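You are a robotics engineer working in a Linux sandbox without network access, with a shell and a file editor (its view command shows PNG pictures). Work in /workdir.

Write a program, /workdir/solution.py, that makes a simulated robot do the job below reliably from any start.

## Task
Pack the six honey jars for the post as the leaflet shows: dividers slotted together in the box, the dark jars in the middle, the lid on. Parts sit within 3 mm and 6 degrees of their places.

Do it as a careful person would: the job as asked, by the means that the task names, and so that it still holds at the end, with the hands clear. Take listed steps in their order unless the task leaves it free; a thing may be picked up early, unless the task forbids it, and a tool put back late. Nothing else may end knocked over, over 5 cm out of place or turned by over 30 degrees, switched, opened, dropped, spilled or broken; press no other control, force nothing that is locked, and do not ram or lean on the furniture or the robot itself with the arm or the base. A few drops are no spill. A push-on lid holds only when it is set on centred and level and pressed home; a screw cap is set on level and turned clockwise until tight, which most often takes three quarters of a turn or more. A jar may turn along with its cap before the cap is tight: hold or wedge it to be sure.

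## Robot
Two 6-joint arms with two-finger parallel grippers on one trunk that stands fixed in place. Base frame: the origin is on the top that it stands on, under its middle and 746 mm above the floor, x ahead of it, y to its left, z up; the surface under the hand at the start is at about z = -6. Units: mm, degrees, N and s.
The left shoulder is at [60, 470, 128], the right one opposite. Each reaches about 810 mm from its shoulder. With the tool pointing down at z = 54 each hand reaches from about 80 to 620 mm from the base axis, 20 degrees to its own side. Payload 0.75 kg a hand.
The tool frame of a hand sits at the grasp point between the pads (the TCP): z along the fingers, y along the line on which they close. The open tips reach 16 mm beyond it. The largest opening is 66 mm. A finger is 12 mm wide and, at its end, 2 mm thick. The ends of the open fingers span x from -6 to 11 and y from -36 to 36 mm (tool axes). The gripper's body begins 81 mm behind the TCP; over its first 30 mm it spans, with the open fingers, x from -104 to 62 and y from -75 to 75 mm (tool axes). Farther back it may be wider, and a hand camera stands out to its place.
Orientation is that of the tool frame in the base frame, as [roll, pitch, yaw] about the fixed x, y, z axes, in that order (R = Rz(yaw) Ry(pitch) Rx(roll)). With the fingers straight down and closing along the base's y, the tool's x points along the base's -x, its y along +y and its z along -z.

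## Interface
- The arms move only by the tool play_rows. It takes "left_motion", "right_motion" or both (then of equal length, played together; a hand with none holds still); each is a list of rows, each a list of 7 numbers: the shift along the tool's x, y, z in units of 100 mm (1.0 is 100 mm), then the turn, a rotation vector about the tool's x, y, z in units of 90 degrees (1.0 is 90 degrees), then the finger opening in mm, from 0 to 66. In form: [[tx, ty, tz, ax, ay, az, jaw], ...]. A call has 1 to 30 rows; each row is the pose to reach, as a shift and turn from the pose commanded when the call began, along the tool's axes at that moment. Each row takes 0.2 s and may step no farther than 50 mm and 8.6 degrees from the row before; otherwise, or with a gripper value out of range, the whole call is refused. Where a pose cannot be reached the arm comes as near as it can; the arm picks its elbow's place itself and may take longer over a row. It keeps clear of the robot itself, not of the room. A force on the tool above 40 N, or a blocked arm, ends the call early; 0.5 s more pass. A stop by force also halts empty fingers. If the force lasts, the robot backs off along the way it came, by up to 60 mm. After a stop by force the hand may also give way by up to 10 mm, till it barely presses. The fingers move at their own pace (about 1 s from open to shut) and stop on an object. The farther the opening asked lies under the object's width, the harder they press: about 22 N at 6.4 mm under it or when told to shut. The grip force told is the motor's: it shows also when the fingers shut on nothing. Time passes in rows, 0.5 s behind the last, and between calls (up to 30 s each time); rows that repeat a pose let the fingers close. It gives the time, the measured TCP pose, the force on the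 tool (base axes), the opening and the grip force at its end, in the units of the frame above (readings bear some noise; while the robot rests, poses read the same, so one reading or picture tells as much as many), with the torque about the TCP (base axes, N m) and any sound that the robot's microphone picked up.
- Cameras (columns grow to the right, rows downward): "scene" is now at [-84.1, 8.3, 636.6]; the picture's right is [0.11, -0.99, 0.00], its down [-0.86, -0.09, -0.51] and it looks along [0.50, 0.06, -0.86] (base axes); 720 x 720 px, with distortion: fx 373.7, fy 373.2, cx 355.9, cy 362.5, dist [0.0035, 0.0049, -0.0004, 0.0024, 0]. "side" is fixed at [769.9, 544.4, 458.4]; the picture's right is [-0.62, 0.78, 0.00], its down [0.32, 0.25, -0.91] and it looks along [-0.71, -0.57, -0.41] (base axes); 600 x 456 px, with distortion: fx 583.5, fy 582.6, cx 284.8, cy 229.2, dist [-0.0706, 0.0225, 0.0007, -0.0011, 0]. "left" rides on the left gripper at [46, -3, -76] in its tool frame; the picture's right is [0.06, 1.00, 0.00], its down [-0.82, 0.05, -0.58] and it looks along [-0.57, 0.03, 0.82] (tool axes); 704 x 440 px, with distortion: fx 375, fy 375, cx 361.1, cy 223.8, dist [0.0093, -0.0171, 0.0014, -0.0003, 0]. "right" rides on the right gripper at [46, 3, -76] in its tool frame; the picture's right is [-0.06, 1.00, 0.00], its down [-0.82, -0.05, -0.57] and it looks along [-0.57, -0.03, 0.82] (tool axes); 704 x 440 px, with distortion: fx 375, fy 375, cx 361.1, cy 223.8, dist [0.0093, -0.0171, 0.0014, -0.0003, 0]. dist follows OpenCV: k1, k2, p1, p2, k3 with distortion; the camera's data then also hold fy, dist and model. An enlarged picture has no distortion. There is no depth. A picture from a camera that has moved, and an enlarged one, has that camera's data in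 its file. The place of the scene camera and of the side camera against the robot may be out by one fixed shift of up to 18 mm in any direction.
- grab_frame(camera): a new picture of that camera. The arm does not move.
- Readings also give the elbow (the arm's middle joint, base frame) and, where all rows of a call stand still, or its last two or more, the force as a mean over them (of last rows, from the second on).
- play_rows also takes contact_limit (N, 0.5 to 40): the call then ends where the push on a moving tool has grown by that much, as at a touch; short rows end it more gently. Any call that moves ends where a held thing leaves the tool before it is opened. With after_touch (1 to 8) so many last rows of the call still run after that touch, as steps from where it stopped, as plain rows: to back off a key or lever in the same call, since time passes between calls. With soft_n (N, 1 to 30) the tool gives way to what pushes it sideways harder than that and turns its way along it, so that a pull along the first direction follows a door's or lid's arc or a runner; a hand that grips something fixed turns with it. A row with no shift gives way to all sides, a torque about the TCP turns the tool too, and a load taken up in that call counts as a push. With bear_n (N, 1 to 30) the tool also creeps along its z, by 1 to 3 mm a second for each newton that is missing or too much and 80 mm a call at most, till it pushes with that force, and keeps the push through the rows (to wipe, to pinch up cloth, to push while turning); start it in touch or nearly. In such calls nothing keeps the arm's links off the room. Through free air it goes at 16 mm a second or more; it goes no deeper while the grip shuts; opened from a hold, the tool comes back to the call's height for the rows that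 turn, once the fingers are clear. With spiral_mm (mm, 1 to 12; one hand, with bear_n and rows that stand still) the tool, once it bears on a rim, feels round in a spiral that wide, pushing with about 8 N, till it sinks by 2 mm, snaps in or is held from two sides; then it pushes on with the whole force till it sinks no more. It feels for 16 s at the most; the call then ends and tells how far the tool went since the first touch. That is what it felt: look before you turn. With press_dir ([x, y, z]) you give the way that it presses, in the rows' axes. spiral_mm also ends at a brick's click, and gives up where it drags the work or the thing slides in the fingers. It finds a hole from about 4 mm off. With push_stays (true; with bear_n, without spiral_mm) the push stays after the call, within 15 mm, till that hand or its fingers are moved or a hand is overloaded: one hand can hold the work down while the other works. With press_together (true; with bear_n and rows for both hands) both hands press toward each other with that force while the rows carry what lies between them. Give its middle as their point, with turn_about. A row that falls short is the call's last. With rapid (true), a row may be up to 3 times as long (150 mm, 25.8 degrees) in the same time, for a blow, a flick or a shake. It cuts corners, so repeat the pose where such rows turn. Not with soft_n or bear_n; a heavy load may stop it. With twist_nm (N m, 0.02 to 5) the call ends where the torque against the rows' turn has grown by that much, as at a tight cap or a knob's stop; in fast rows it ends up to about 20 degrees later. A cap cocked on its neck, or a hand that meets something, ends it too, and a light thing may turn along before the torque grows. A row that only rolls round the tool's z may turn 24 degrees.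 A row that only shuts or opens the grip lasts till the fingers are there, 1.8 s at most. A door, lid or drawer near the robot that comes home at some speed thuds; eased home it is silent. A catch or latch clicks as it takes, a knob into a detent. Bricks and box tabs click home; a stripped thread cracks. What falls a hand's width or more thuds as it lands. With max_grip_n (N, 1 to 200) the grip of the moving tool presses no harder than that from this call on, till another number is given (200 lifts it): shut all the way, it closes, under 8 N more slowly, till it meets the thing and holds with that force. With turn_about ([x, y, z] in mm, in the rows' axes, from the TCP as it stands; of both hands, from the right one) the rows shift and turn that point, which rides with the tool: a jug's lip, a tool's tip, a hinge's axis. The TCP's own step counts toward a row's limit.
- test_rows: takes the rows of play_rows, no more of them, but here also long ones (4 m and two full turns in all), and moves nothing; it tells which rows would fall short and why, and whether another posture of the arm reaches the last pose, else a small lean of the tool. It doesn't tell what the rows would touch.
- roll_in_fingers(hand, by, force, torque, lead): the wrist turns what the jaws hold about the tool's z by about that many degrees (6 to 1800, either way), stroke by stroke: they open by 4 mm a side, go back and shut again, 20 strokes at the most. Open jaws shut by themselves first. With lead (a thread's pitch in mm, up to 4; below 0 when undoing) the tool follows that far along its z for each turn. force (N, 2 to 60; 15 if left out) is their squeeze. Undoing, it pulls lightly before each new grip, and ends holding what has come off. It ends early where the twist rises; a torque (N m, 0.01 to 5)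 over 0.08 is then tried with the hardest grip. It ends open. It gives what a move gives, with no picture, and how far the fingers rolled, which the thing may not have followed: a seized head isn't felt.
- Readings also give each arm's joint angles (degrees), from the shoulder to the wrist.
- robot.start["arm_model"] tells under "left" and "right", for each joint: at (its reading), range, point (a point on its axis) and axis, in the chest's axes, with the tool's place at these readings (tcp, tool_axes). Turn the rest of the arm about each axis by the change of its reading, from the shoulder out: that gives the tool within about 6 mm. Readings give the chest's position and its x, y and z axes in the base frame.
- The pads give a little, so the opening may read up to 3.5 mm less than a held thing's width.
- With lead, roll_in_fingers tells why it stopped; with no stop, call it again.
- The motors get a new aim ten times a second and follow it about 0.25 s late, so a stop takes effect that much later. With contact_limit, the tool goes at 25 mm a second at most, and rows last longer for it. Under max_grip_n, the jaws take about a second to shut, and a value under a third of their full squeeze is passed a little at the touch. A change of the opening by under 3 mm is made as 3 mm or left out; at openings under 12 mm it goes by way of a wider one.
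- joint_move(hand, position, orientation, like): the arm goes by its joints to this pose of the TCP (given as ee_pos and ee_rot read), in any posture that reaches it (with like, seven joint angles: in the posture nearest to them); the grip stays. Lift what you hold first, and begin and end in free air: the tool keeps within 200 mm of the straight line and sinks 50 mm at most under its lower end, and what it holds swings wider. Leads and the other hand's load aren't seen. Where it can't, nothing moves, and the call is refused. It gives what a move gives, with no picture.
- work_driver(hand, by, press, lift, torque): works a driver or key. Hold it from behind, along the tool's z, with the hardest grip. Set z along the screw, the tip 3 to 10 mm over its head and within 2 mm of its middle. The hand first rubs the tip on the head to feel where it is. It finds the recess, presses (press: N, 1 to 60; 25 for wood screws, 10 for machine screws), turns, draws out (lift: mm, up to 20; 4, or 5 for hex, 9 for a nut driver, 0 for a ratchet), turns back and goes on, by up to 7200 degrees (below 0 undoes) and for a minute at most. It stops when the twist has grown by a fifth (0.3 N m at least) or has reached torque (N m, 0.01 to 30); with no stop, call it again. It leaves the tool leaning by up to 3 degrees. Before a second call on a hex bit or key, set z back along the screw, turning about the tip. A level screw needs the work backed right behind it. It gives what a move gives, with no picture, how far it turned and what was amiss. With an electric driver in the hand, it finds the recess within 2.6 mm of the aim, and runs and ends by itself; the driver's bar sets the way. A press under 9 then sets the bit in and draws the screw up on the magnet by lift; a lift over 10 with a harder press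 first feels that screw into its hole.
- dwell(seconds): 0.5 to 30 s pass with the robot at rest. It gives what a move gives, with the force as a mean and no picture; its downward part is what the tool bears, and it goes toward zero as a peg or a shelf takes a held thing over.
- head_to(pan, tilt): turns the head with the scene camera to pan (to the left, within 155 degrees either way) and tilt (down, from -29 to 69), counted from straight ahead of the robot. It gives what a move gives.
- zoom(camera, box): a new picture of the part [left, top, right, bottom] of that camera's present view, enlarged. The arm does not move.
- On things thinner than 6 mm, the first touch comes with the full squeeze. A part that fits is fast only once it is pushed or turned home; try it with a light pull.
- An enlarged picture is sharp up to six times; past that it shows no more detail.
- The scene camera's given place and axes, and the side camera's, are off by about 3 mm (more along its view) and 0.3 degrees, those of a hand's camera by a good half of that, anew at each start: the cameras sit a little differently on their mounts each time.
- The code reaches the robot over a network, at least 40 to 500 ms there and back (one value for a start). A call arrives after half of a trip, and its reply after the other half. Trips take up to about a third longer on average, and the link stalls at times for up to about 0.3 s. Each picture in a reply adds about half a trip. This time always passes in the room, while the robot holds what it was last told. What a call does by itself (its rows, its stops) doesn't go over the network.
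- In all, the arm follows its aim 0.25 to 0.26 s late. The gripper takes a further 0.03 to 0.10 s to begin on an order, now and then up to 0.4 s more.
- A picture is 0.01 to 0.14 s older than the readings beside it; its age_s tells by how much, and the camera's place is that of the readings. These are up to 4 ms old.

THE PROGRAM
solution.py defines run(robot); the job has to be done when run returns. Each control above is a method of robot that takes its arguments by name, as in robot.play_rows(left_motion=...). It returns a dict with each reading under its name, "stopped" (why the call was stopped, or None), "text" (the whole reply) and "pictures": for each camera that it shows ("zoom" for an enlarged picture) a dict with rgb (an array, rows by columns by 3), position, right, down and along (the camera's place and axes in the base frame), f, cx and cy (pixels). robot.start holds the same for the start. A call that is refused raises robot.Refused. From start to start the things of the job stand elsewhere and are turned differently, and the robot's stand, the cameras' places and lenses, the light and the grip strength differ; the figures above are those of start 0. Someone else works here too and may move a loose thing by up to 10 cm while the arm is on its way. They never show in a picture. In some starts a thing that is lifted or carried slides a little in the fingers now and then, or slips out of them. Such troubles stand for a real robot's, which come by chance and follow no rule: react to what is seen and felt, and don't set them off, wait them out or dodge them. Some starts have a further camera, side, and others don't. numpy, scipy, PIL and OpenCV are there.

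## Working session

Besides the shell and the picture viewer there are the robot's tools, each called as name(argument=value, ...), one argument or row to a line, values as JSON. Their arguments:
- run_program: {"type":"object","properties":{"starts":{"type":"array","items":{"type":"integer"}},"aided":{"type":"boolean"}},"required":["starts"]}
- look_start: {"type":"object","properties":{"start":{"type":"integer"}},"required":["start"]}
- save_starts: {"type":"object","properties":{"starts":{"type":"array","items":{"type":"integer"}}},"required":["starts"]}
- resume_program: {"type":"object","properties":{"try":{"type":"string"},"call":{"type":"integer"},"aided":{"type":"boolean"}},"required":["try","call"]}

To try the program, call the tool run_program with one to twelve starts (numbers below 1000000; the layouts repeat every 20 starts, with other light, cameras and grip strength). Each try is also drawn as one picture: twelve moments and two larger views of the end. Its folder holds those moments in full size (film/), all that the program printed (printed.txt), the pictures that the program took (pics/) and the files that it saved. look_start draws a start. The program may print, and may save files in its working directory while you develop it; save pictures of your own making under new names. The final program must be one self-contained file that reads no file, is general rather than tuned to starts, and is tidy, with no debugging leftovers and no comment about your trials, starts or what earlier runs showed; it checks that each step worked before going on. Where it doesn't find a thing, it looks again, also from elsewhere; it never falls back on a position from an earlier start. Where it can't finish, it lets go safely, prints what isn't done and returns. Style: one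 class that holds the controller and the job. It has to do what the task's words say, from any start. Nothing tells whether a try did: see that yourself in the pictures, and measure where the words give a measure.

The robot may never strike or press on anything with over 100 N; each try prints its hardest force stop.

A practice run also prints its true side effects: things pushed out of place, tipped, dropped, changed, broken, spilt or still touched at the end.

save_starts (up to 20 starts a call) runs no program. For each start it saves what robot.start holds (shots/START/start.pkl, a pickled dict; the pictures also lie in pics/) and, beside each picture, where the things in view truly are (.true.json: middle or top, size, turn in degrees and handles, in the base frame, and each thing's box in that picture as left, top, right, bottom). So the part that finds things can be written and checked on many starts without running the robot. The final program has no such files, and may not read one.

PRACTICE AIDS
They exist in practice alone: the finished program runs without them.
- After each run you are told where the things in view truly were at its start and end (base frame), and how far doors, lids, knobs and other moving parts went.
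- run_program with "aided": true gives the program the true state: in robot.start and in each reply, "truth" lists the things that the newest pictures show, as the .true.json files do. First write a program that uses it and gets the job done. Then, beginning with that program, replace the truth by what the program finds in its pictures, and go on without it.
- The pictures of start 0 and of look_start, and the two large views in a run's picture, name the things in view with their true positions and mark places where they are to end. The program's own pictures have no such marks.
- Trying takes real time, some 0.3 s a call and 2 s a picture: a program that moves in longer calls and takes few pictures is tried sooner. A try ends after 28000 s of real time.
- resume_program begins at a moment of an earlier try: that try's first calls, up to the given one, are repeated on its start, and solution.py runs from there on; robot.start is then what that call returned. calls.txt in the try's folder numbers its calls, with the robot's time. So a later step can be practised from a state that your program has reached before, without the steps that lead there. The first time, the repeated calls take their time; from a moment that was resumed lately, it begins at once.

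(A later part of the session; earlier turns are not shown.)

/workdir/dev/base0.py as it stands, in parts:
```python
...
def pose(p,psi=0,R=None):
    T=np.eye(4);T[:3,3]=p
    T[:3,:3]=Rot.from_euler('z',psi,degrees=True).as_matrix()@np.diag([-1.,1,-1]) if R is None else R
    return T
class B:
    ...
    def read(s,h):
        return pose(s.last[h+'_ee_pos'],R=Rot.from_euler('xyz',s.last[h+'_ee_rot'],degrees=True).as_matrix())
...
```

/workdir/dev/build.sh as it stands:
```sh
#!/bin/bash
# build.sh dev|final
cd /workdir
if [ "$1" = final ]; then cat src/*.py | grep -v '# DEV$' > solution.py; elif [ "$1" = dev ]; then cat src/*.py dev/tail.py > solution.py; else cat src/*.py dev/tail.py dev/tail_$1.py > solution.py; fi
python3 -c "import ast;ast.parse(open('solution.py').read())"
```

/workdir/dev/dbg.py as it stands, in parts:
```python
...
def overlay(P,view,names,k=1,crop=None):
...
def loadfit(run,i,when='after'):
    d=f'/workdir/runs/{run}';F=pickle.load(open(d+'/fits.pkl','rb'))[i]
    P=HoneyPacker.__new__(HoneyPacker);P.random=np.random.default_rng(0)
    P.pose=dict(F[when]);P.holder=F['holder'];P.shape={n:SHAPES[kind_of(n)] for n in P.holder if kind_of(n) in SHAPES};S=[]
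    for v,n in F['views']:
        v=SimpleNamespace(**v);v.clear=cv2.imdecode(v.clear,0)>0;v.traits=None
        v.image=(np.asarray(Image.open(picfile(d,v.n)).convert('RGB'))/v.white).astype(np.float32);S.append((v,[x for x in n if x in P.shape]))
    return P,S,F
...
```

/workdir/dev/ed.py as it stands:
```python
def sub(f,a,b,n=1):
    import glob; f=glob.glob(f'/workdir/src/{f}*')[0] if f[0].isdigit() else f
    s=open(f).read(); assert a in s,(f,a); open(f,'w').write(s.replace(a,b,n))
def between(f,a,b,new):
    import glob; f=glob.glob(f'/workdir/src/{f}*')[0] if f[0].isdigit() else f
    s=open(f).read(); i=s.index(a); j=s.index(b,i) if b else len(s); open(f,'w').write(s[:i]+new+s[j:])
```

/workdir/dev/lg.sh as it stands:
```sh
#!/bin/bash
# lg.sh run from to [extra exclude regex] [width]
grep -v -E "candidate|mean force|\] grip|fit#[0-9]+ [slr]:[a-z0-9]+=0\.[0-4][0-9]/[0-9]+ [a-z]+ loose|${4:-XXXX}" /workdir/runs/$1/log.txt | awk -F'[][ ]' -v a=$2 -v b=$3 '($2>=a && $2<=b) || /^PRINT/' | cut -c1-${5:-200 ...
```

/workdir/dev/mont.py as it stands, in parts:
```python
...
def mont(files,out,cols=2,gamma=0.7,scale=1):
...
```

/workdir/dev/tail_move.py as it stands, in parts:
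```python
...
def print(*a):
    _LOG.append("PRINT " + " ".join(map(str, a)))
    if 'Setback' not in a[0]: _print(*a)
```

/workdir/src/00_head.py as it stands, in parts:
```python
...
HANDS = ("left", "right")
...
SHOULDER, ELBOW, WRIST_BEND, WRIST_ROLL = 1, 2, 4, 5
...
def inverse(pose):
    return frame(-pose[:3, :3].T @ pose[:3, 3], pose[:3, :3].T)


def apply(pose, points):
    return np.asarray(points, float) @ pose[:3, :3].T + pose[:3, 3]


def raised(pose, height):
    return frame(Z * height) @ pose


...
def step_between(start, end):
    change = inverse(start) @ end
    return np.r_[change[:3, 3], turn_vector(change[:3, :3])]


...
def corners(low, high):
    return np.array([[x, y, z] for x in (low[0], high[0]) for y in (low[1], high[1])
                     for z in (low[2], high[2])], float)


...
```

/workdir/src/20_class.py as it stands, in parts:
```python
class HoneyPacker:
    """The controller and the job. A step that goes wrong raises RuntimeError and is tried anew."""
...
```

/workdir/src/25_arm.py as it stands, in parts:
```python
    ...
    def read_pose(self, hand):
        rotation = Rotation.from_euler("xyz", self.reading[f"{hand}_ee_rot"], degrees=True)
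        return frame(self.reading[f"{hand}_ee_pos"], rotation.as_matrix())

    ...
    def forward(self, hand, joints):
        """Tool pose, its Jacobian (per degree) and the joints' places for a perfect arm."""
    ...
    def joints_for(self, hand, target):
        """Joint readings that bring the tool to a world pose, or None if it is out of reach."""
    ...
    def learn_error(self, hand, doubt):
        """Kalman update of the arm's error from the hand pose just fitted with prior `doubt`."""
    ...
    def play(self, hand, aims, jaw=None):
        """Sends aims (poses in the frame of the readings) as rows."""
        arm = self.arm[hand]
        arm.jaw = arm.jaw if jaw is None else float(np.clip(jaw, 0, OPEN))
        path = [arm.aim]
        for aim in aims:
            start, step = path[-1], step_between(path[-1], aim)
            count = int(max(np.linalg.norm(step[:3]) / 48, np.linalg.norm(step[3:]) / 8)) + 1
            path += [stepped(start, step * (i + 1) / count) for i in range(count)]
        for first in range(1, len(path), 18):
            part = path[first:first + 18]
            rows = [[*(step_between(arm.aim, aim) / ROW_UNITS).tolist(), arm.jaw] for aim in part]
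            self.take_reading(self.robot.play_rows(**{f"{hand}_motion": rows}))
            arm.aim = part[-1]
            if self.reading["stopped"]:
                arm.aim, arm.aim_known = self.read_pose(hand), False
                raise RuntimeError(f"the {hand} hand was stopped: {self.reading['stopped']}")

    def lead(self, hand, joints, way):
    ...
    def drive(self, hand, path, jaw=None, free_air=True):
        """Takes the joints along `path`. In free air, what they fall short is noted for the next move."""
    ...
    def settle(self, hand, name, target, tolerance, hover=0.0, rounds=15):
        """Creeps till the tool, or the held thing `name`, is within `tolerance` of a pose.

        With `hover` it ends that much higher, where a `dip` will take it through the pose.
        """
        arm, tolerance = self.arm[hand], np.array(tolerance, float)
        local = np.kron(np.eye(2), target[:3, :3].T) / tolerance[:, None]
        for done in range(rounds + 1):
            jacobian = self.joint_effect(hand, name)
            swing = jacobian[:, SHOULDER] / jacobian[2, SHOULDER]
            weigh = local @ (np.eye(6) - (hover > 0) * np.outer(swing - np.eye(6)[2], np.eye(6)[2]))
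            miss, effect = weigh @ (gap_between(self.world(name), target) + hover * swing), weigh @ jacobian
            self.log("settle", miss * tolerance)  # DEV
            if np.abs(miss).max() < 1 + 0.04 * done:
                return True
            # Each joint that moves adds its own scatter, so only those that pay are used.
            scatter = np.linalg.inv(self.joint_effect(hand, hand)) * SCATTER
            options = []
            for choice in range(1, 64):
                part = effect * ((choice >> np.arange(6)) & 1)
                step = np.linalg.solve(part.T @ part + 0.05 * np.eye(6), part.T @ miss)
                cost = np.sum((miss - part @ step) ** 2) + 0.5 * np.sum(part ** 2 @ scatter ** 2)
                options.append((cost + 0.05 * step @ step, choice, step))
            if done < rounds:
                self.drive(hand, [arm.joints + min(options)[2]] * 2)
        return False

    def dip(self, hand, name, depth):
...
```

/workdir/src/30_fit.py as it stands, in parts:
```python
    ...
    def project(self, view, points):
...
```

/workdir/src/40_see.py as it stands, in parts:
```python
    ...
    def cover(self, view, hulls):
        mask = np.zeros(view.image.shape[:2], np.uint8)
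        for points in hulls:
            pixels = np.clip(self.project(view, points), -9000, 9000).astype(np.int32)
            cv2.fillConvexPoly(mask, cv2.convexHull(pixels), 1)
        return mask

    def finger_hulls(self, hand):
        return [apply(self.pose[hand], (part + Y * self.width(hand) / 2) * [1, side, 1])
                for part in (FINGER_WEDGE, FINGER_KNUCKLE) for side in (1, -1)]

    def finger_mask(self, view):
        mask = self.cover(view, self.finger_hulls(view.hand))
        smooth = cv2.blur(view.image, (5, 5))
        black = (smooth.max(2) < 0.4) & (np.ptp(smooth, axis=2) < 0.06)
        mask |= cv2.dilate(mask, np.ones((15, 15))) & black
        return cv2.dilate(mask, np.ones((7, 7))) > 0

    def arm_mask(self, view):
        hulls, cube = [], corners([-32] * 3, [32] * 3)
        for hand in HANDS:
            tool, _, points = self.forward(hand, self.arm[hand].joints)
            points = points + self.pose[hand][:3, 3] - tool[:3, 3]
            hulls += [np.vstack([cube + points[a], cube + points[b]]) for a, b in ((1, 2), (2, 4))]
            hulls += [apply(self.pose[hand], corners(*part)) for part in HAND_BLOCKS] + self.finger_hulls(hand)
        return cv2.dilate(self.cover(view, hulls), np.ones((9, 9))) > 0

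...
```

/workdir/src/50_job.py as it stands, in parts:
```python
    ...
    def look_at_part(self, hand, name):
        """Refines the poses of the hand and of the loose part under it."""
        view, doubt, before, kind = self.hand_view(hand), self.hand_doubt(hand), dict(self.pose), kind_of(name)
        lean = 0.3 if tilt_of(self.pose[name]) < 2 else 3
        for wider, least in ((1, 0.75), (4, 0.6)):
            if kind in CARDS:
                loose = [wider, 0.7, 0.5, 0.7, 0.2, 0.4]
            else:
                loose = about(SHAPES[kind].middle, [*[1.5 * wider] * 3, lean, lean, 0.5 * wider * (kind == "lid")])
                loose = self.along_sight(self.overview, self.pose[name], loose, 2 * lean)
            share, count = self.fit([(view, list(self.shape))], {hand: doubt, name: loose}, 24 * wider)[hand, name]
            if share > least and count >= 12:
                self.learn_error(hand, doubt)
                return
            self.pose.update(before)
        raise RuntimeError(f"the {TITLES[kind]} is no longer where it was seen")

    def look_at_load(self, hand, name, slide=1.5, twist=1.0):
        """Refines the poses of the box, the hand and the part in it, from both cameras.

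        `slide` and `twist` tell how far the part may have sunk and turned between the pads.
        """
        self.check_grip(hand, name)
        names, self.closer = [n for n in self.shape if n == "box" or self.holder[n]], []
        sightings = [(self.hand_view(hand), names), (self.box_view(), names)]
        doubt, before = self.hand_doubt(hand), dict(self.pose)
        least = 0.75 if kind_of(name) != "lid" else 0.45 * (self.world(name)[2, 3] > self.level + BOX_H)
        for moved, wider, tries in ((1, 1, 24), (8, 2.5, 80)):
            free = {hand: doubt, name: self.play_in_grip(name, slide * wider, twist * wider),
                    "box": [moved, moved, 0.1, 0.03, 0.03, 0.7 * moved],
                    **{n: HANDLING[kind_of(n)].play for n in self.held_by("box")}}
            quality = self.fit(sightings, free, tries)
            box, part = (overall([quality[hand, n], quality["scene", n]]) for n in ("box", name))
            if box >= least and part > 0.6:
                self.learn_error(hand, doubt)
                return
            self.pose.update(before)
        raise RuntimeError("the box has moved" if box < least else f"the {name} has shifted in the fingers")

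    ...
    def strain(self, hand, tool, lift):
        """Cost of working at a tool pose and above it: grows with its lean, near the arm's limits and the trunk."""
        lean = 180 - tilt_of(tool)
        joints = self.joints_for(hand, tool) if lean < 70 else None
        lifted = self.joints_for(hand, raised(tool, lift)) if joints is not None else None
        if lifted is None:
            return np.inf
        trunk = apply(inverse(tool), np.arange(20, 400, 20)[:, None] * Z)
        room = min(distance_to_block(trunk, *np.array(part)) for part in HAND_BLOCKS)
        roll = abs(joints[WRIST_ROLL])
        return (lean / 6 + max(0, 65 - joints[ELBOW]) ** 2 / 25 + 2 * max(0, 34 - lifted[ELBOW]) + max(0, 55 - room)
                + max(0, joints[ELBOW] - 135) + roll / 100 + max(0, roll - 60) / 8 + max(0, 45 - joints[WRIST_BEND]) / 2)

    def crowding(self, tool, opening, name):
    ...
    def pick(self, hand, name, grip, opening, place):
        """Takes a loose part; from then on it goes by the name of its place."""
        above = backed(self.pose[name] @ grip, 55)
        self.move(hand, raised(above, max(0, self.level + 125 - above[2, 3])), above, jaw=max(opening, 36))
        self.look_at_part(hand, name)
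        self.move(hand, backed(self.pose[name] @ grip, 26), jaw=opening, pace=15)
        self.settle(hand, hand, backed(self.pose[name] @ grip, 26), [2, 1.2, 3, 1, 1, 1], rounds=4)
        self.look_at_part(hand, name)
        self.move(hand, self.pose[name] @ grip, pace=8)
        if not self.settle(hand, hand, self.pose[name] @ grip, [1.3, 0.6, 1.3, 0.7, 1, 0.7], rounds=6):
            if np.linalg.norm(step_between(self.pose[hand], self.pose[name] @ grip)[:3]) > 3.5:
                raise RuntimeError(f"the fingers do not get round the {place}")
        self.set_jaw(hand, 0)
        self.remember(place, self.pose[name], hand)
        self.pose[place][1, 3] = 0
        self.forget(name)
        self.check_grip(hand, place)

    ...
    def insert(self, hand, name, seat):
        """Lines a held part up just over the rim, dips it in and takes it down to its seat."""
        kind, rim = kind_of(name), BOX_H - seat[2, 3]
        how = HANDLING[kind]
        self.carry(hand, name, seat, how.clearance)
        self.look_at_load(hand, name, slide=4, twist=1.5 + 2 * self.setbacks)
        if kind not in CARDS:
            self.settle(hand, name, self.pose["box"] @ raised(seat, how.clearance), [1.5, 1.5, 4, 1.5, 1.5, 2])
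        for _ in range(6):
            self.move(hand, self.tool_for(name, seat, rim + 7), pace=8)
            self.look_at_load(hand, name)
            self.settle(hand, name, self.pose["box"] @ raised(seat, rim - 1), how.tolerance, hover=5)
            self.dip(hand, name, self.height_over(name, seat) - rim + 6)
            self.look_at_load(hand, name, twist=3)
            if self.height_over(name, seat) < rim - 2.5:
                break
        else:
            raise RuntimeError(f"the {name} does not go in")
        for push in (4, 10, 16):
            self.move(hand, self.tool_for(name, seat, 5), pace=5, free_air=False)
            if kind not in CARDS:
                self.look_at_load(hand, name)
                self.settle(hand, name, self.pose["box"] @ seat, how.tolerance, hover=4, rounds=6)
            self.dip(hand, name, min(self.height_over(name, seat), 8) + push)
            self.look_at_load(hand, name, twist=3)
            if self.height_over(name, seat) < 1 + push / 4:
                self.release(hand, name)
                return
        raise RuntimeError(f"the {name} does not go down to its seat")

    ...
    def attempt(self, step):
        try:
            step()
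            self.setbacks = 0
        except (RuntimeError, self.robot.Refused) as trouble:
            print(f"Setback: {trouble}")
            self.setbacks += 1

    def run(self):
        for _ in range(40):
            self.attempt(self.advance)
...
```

```bash
cd /workdir && dev/lg.sh 017_start111 456 520 "joints" 200 | head -70
```

```text
PRINT Setback: the right hand was stopped: stopped in row 6 (right hand): the held thing left the tool; the commanded pose is now the measured one
PRINT Setback: the right hand was stopped: stopped in row 6 (right hand): the held thing left the tool; the commanded pose is now the measured one
PRINT Setback: the fingers do not get round the lid on top
[456 616] settle [ 2.09 -1.92 -4.17 -0.6 -0.41 0.29]
[457 617] settle [ 2.09 -1.92 -4.17 -0.6 -0.41 0.29]
[458 618] settle [ 1.9 -1.95 -4.27 -0.6 -0.43 0.3 ]
[459 618] fit#361 l:bo=1.00/11 l:lilo0=1.00/24 left[-0. 0.2 0. -0. 0. -0.1] lid loose 0[-0. 0. -0. 0. -0. 0.]
[460 620] settle [-0.25 -1.92 -4.8 -0.32 -0.62 0.18]
[461 622] settle [-0.02 -0.15 -4.23 -0.66 -0.96 0.14]
[462 623] settle [-0.02 -0.15 -4.23 -0.66 -0.96 0.14]
[463 624] settle [-0.12 -0.17 -4.12 -0.68 -0.98 0.14]
[464 625] settle [ 0.43 -0.29 -3.34 -0.63 -0.96 0.15]
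[465 626] settle [ 0.6 -0.16 -3.34 -0.64 -0.95 0.14]
[466 627] settle [ 0.6 -0.16 -3.44 -0.64 -0.95 0.14]
[471 636] fit#362 l:bo=0.00/0 l:lionto=1.00/21 s:bo=1.00/76 s:shdi2=0.83/5 s:shdi1=0.75/3 s:lija3=0.71/15 s:lija1=0.36/8 s:daja1=0.73/16 s:lionto=1.00/106 left[ 0.1 0.2 -0.3 0.3 0.1 -0. ] lid on top[-
[471 636] settle [-0.96 -4.29 9.19 1.29 -0.52 -0.2 ]
[472 638] settle [ 1.81 -4.97 8.43 0.87 -1.26 -0.09]
[473 639] settle [-0.84 -4.1 1.13 0.93 -0.92 -0.03]
[474 640] settle [-1.21 -3.36 1.02 1.1 -0.84 -0.05]
[475 641] settle [-2.96 -4.31 0.77 0.47 -0.65 -0.03]
[476 642] settle [-2.69 -3.59 0.86 0.48 -0.76 0.02]
[477 643] settle [-2.69 -3.59 0.86 0.48 -0.76 0.02]
[478 644] settle [-2.8 -3.59 0.86 0.47 -0.75 0.02]
[479 645] settle [-3.16 -2.66 0.95 0.48 -0.76 0.03]
[480 646] settle [-3.16 -2.66 0.95 0.48 -0.76 0.03]
[481 648] settle [-3.16 -2.66 0.95 0.48 -0.76 0.03]
[482 649] settle [-3.16 -2.66 0.95 0.48 -0.76 0.03]
[483 650] settle [-2.74 -2.26 0.85 0.55 -0.85 -0.37]
[484 651] settle [-3.82 -1.72 0.85 0.65 -0.62 -0.18]
[485 652] settle [-3.82 -1.72 0.85 0.65 -0.62 -0.18]
[486 653] settle [-4.12 -1.83 0.65 0.64 -0.55 -0.19]
[489 656] fit#363 l:bo=0.00/0 l:lionto=1.00/21 s:bo=0.71/41 s:lionto=1.00/98 left[-0.1 -0.1 -0.3 0.1 -0. -0. ] lid on top[-0. -0. -0. -0. -0. 0.] box[-0. -0.1 0. -0. -0. -0.1]
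[489 656] settle [-3.86 -1.79 -9.74 0.75 -0.82 -0.34]
[490 658] settle [-4.75 -2.11 -3.95 0.4 0.06 0.03]
[491 659] settle [-4.75 -2.27 -3.95 0.36 0.06 0.04]
[492 660] settle [-4.75 -2.37 -3.95 0.35 0.06 0.04]
[493 661] settle [-4.75 -2.37 -3.95 0.35 0.06 0.04]
[494 662] settle [-4.65 -2.48 -3.94 0.35 0.06 0.03]
[495 663] settle [-4.65 -2.48 -3.94 0.35 0.06 0.03]
[496 664] settle [-4.36 -2.86 -4.04 0.38 0.05 -0.01]
[497 666] settle [-4.36 -2.86 -4.04 0.38 0.05 -0.01]
[498 667] settle [-4.36 -2.86 -4.04 0.38 0.05 -0.01]
[499 668] settle [-4.36 -2.86 -4.04 0.38 0.05 -0.01]
[500 669] settle [-4.36 -2.86 -4.04 0.38 0.05 -0.01]
[501 670] settle [-3.24 -1.25 -5.44 0.8 -0.33 -0.04]
[502 671] settle [-5. -3.47 -4.33 0.28 0.16 -0.06]
[503 672] settle [-5.18 -3.07 -4.33 0.27 0.15 0.03]
[504 673] settle [-5.18 -3.07 -4.33 0.27 0.15 0.03]
[504 673] miss [ 6.78 3.8 24.33 0.19 -1.21 -0.02] [3.1, -5.5, 1.8]
[507 675] fit#364 l:bo=0.00/0 l:lionto=1.00/21 s:bo=0.60/34 s:lionto=1.00/94 left[-0.2 0.3 -0.3 0.1 0. 0. ] lid on top[-0.9 -0.5 0.1 -0.3 0.8 0. ] box[-0.1 -0.1 0. 0. -0. 0.1]
[507 675] miss [ 8.98 4.57 15.76 -0.71 0.52 -0.02] [-5.1, 8.8, 10.8]
[510 677] fit#365 l:bo=0.00/0 l:lionto=1.00/21 s:bo=0.85/33 s:lionto=1.00/94 left[ 0.2 0.1 -0.2 0. 0.1 0. ] lid on top[-0.1 0. 0. -0. -0. -0. ] box[ 0.1 0. 0. 0. -0. -0. ]
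[510 677] settle [-3.28 -2.4 2.33 0.64 -0.6 0.03]
[511 679] settle [-5.09 -3.31 3.53 0.39 -0.02 0.02]
[512 680] settle [-3.77 -2.58 3.33 0.5 -0.26 -0.38]
[513 681] settle [-4.73 -2.6 3.43 0.41 0.18 -0.25]
[514 682] settle [-4.21 -2.56 3.44 0.2 -0.05 -0.18]
[515 684] settle [-4.21 -2.56 3.44 0.2 -0.05 -0.18]
[516 685] settle [-4.2 -2.56 3.35 0.2 -0.05 -0.18]
[517 686] settle [-4.3 -2.46 3.35 0.19 -0.05 -0.17]
[518 687] settle [-4.3 -2.46 3.35 0.19 -0.05 -0.17]
[519 688] settle [-4.29 -2.25 3.35 0.2 -0.06 -0.16]
[520 689] settle [-3.76 -1.72 3.35 0.31 -0.15 0.03]
PRINT The jars are packed and the lid is on.
```

```bash
cd /workdir && cat > /tmp/e3.py <<'EOF'
exec(open('/workdir/dev/ed.py').read())
sub('25','''                arm.aim, arm.aim_known = self.read_pose(hand), False
                raise RuntimeError(f"the {hand} hand was stopped: {self.reading['stopped']}")
''','''                for each in HANDS:
                    self.arm[each].aim, self.arm[each].aim_known = self.read_pose(each), False
                raise RuntimeError(self.reading["stopped"])
''')
sub('40','''        mask = self.cover(view, self.finger_hulls(view.hand))
        smooth = cv2.blur(view.image, (5, 5))
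        black = (smooth.max(2) < 0.4) & (np.ptp(smooth, axis=2) < 0.06)
        mask |= cv2.dilate(mask, np.ones((15, 15))) & black
        return cv2.dilate(mask, np.ones((7, 7))) > 0
''','''        mask = self.cover(view, self.finger_hulls(view.hand))
        smooth = cv2.blur(view.image, (5, 5))
        black = (smooth.max(2) < 0.4) & (np.ptp(smooth, axis=2) < 0.06)
        mask |= cv2.dilate(mask, np.ones((15, 15))) & black
        return cv2.dilate(mask, np.ones((7, 7))) > 0
''')
EOF
python3 /tmp/e3.py; cat > /tmp/m.py <<'EOF'
exec(open('/workdir/dev/drops.py').read())
# draw the wrist-link frame over some scene zooms
ims=[]
for run,i in (('017_start107',59),('017_start107',24),('017_start111',203),('017_start111',362)):
    P,S,F=loadfit(run,i);v=[v for v,n in S if not v.hand]
    if not v: continue
    v=v[0];Q=HoneyPacker(SimpleNamespace(start=pickle.load(open(f'/workdir/shots/{int(run[-3:])%20}/start.pkl','rb'))))
    h=[x.hand for x,n in S if x.hand][0];j=Q.joints_for(h,P.pose[h]);j0=j.copy();j0[5]=0
    L=Q.forward(h,j0)[0];pts=Q.forward(h,j)[2];print(j,apply(inverse(L),pts).round())
    im=overlay(P,v,[]).copy()
    for lo,hi,c in(((-75,-40,-215),(35,40,-140),(255,255,0)),):
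        C=P.project(v,apply(L,corners(lo,hi))).astype(int)
        for a in range(8):
            for b in(1,2,4):
                if not a&b: cv2.line(im,tuple(C[a].tolist()),tuple(C[a|b].tolist()),c,1)
    ims.append(im)
mont(ims,'/workdir/pics/m1.png',len(ims),.75,.55)
EOF
python3 /tmp/m.py
```

```text
[  77.38   49.86   43.05  -30.31   80.22 -100.49] [[ 580. -105. -117.]
 [ 575.  -81. -158.]
 [ 296.    0. -251.]
 [  98.    0. -217.]
 [  -0.   -0. -200.]
 [  -0.   -0.  -95.]]Traceback (most recent call last):
  File "/tmp/m.py", line 8, in <module>
    h=[x.hand for x,n in S if x.hand][0];j=Q.joints_for(h,P.pose[h]);j0=j.copy();j0[5]=0
      ~~~~~~~~~~~~~~~~~~~~~~~~~~~~~~~^^^
IndexError: list index out of range
```

```bash
cd /workdir && cat > /tmp/e4.py <<'EOF'
exec(open('/workdir/dev/ed.py').read())
sub('25','''        """Creeps till the tool, or the held thing `name`, is within `tolerance` of a pose.

        With `hover` it ends that much higher, where a `dip` will take it through the pose.
''','''        """Creeps till the tool, or the held thing `name`, is within `tolerance` of a pose.

        With `hover` it ends that much higher, where a `dip` will take it through the pose.
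        Returns whether it came at least near to that.
''')
sub('25','''            if np.abs(miss).max() < 1 + 0.04 * done:
                return True
''','''            if np.abs(miss).max() < 1 + 0.04 * done or done == rounds:
                break
''')
sub('25','''            if done < rounds:
                self.drive(hand, [arm.joints + min(options)[2]] * 2)
        return False
''','''            self.drive(hand, [arm.joints + min(options)[2]] * 2)
        return np.abs(miss).max() < 3.5
''')
sub('50','''            if np.linalg.norm(step_between(self.pose[hand], self.pose[name] @ grip)[:3]) > 3.5:
                raise RuntimeError(f"the fingers do not get round the {place}")
''','''            raise RuntimeError(f"the fingers do not get round the {place}")
''')
sub('50','''            self.settle(hand, name, self.pose["box"] @ raised(seat, rim - 1), how.tolerance, hover=5)
''','''            if not self.settle(hand, name, self.pose["box"] @ raised(seat, rim - 1), how.tolerance, hover=5):
                raise RuntimeError(f"the {name} does not line up with its place")
''')
sub('50','''            if box >= least and part > 0.6:
                self.learn_error(hand, doubt)
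                return
            self.pose.update(before)
''','''            if box >= least * strict and part > 0.6 * strict:
                self.learn_error(hand, doubt)
                return
            self.pose.update(before)
''')
sub('50','''        for moved, wider, tries in ((1, 1, 24), (8, 2.5, 80)):''','''        for moved, wider, tries, strict in ((1, 1, 24, 1), (8, 2.5, 80, 0.9 ** self.setbacks)):''')
sub('50','''        for wider, least in ((1, 0.75), (4, 0.6)):''','''        for wider, least in ((1, 0.75), (4, 0.6 * 0.95 ** self.setbacks)):''')
sub('50','''            self.setbacks += 1
''','''            self.setbacks += 1
            for arm in self.arm.values():
                arm.aim_known = False
''')
sub('50','''except (RuntimeError, self.robot.Refused) as trouble''','''except (RuntimeError, np.linalg.LinAlgError, self.robot.Refused) as trouble''')
sub('40','''        hulls, cube = [], corners([-32] * 3, [32] * 3)
        for hand in HANDS:
            tool, _, points = self.forward(hand, self.arm[hand].joints)
''','''        hulls, cube = [], corners([-36] * 3, [36] * 3)
        for hand, arm in self.arm.items():
            tool, _, points = self.forward(hand, arm.joints + arm.error[:6])
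''')
sub('50','''        return (lean / 6 + max(0, 65 - joints[ELBOW]) ** 2 / 25 + 2 * max(0, 34 - lifted[ELBOW]) + max(0, 55 - room)
                + max(0, joints[ELBOW] - 135) + roll / 100 + max(0, roll - 60) / 8 + max(0, 45 - joints[WRIST_BEND]) / 2)
''','''        elbow = max(0, 65 - joints[ELBOW]) ** 2 / 25 + 2 * max(0, 34 - lifted[ELBOW]) + max(0, joints[ELBOW] - 135)
        wrist = roll / 100 + max(0, roll - 60) / 8 + max(0, 45 - joints[WRIST_BEND]) / 2
        return lean / 6 + elbow + wrist + max(0, 55 - room)
''')
EOF
python3 /tmp/e4.py; dev/build.sh dev
python3 - <<'EOF'
import re,glob,numpy as np
# weakest accepted qualities and longest settle runs in 017
for d in sorted(glob.glob('/workdir/runs/017*')):
    if d[-3:] in('107','109','111'): continue
    L=open(d+'/log.txt').read().split('\n');runs=[];k=0
    for l in L:
        if ' settle ' in l:k+=1
        elif ' joints ' not in l:
            if k:runs.append(k)
            k=0
    print(d[-3:],sorted(runs)[-6:])
EOF
```

```text
100 [4, 5, 5, 6, 7, 11]
101 [4, 4, 5, 7, 10, 10]
102 [4, 4, 4, 4, 5, 7]
103 [6, 7, 7, 8, 8, 16]
104 [5, 5, 6, 6, 6, 6]
105 [4, 4, 5, 5, 7, 9]
106 [4, 4, 5, 5, 6, 7]
108 [5, 5, 6, 7, 7, 12]
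110 [4, 4, 6, 6, 8, 11]
```

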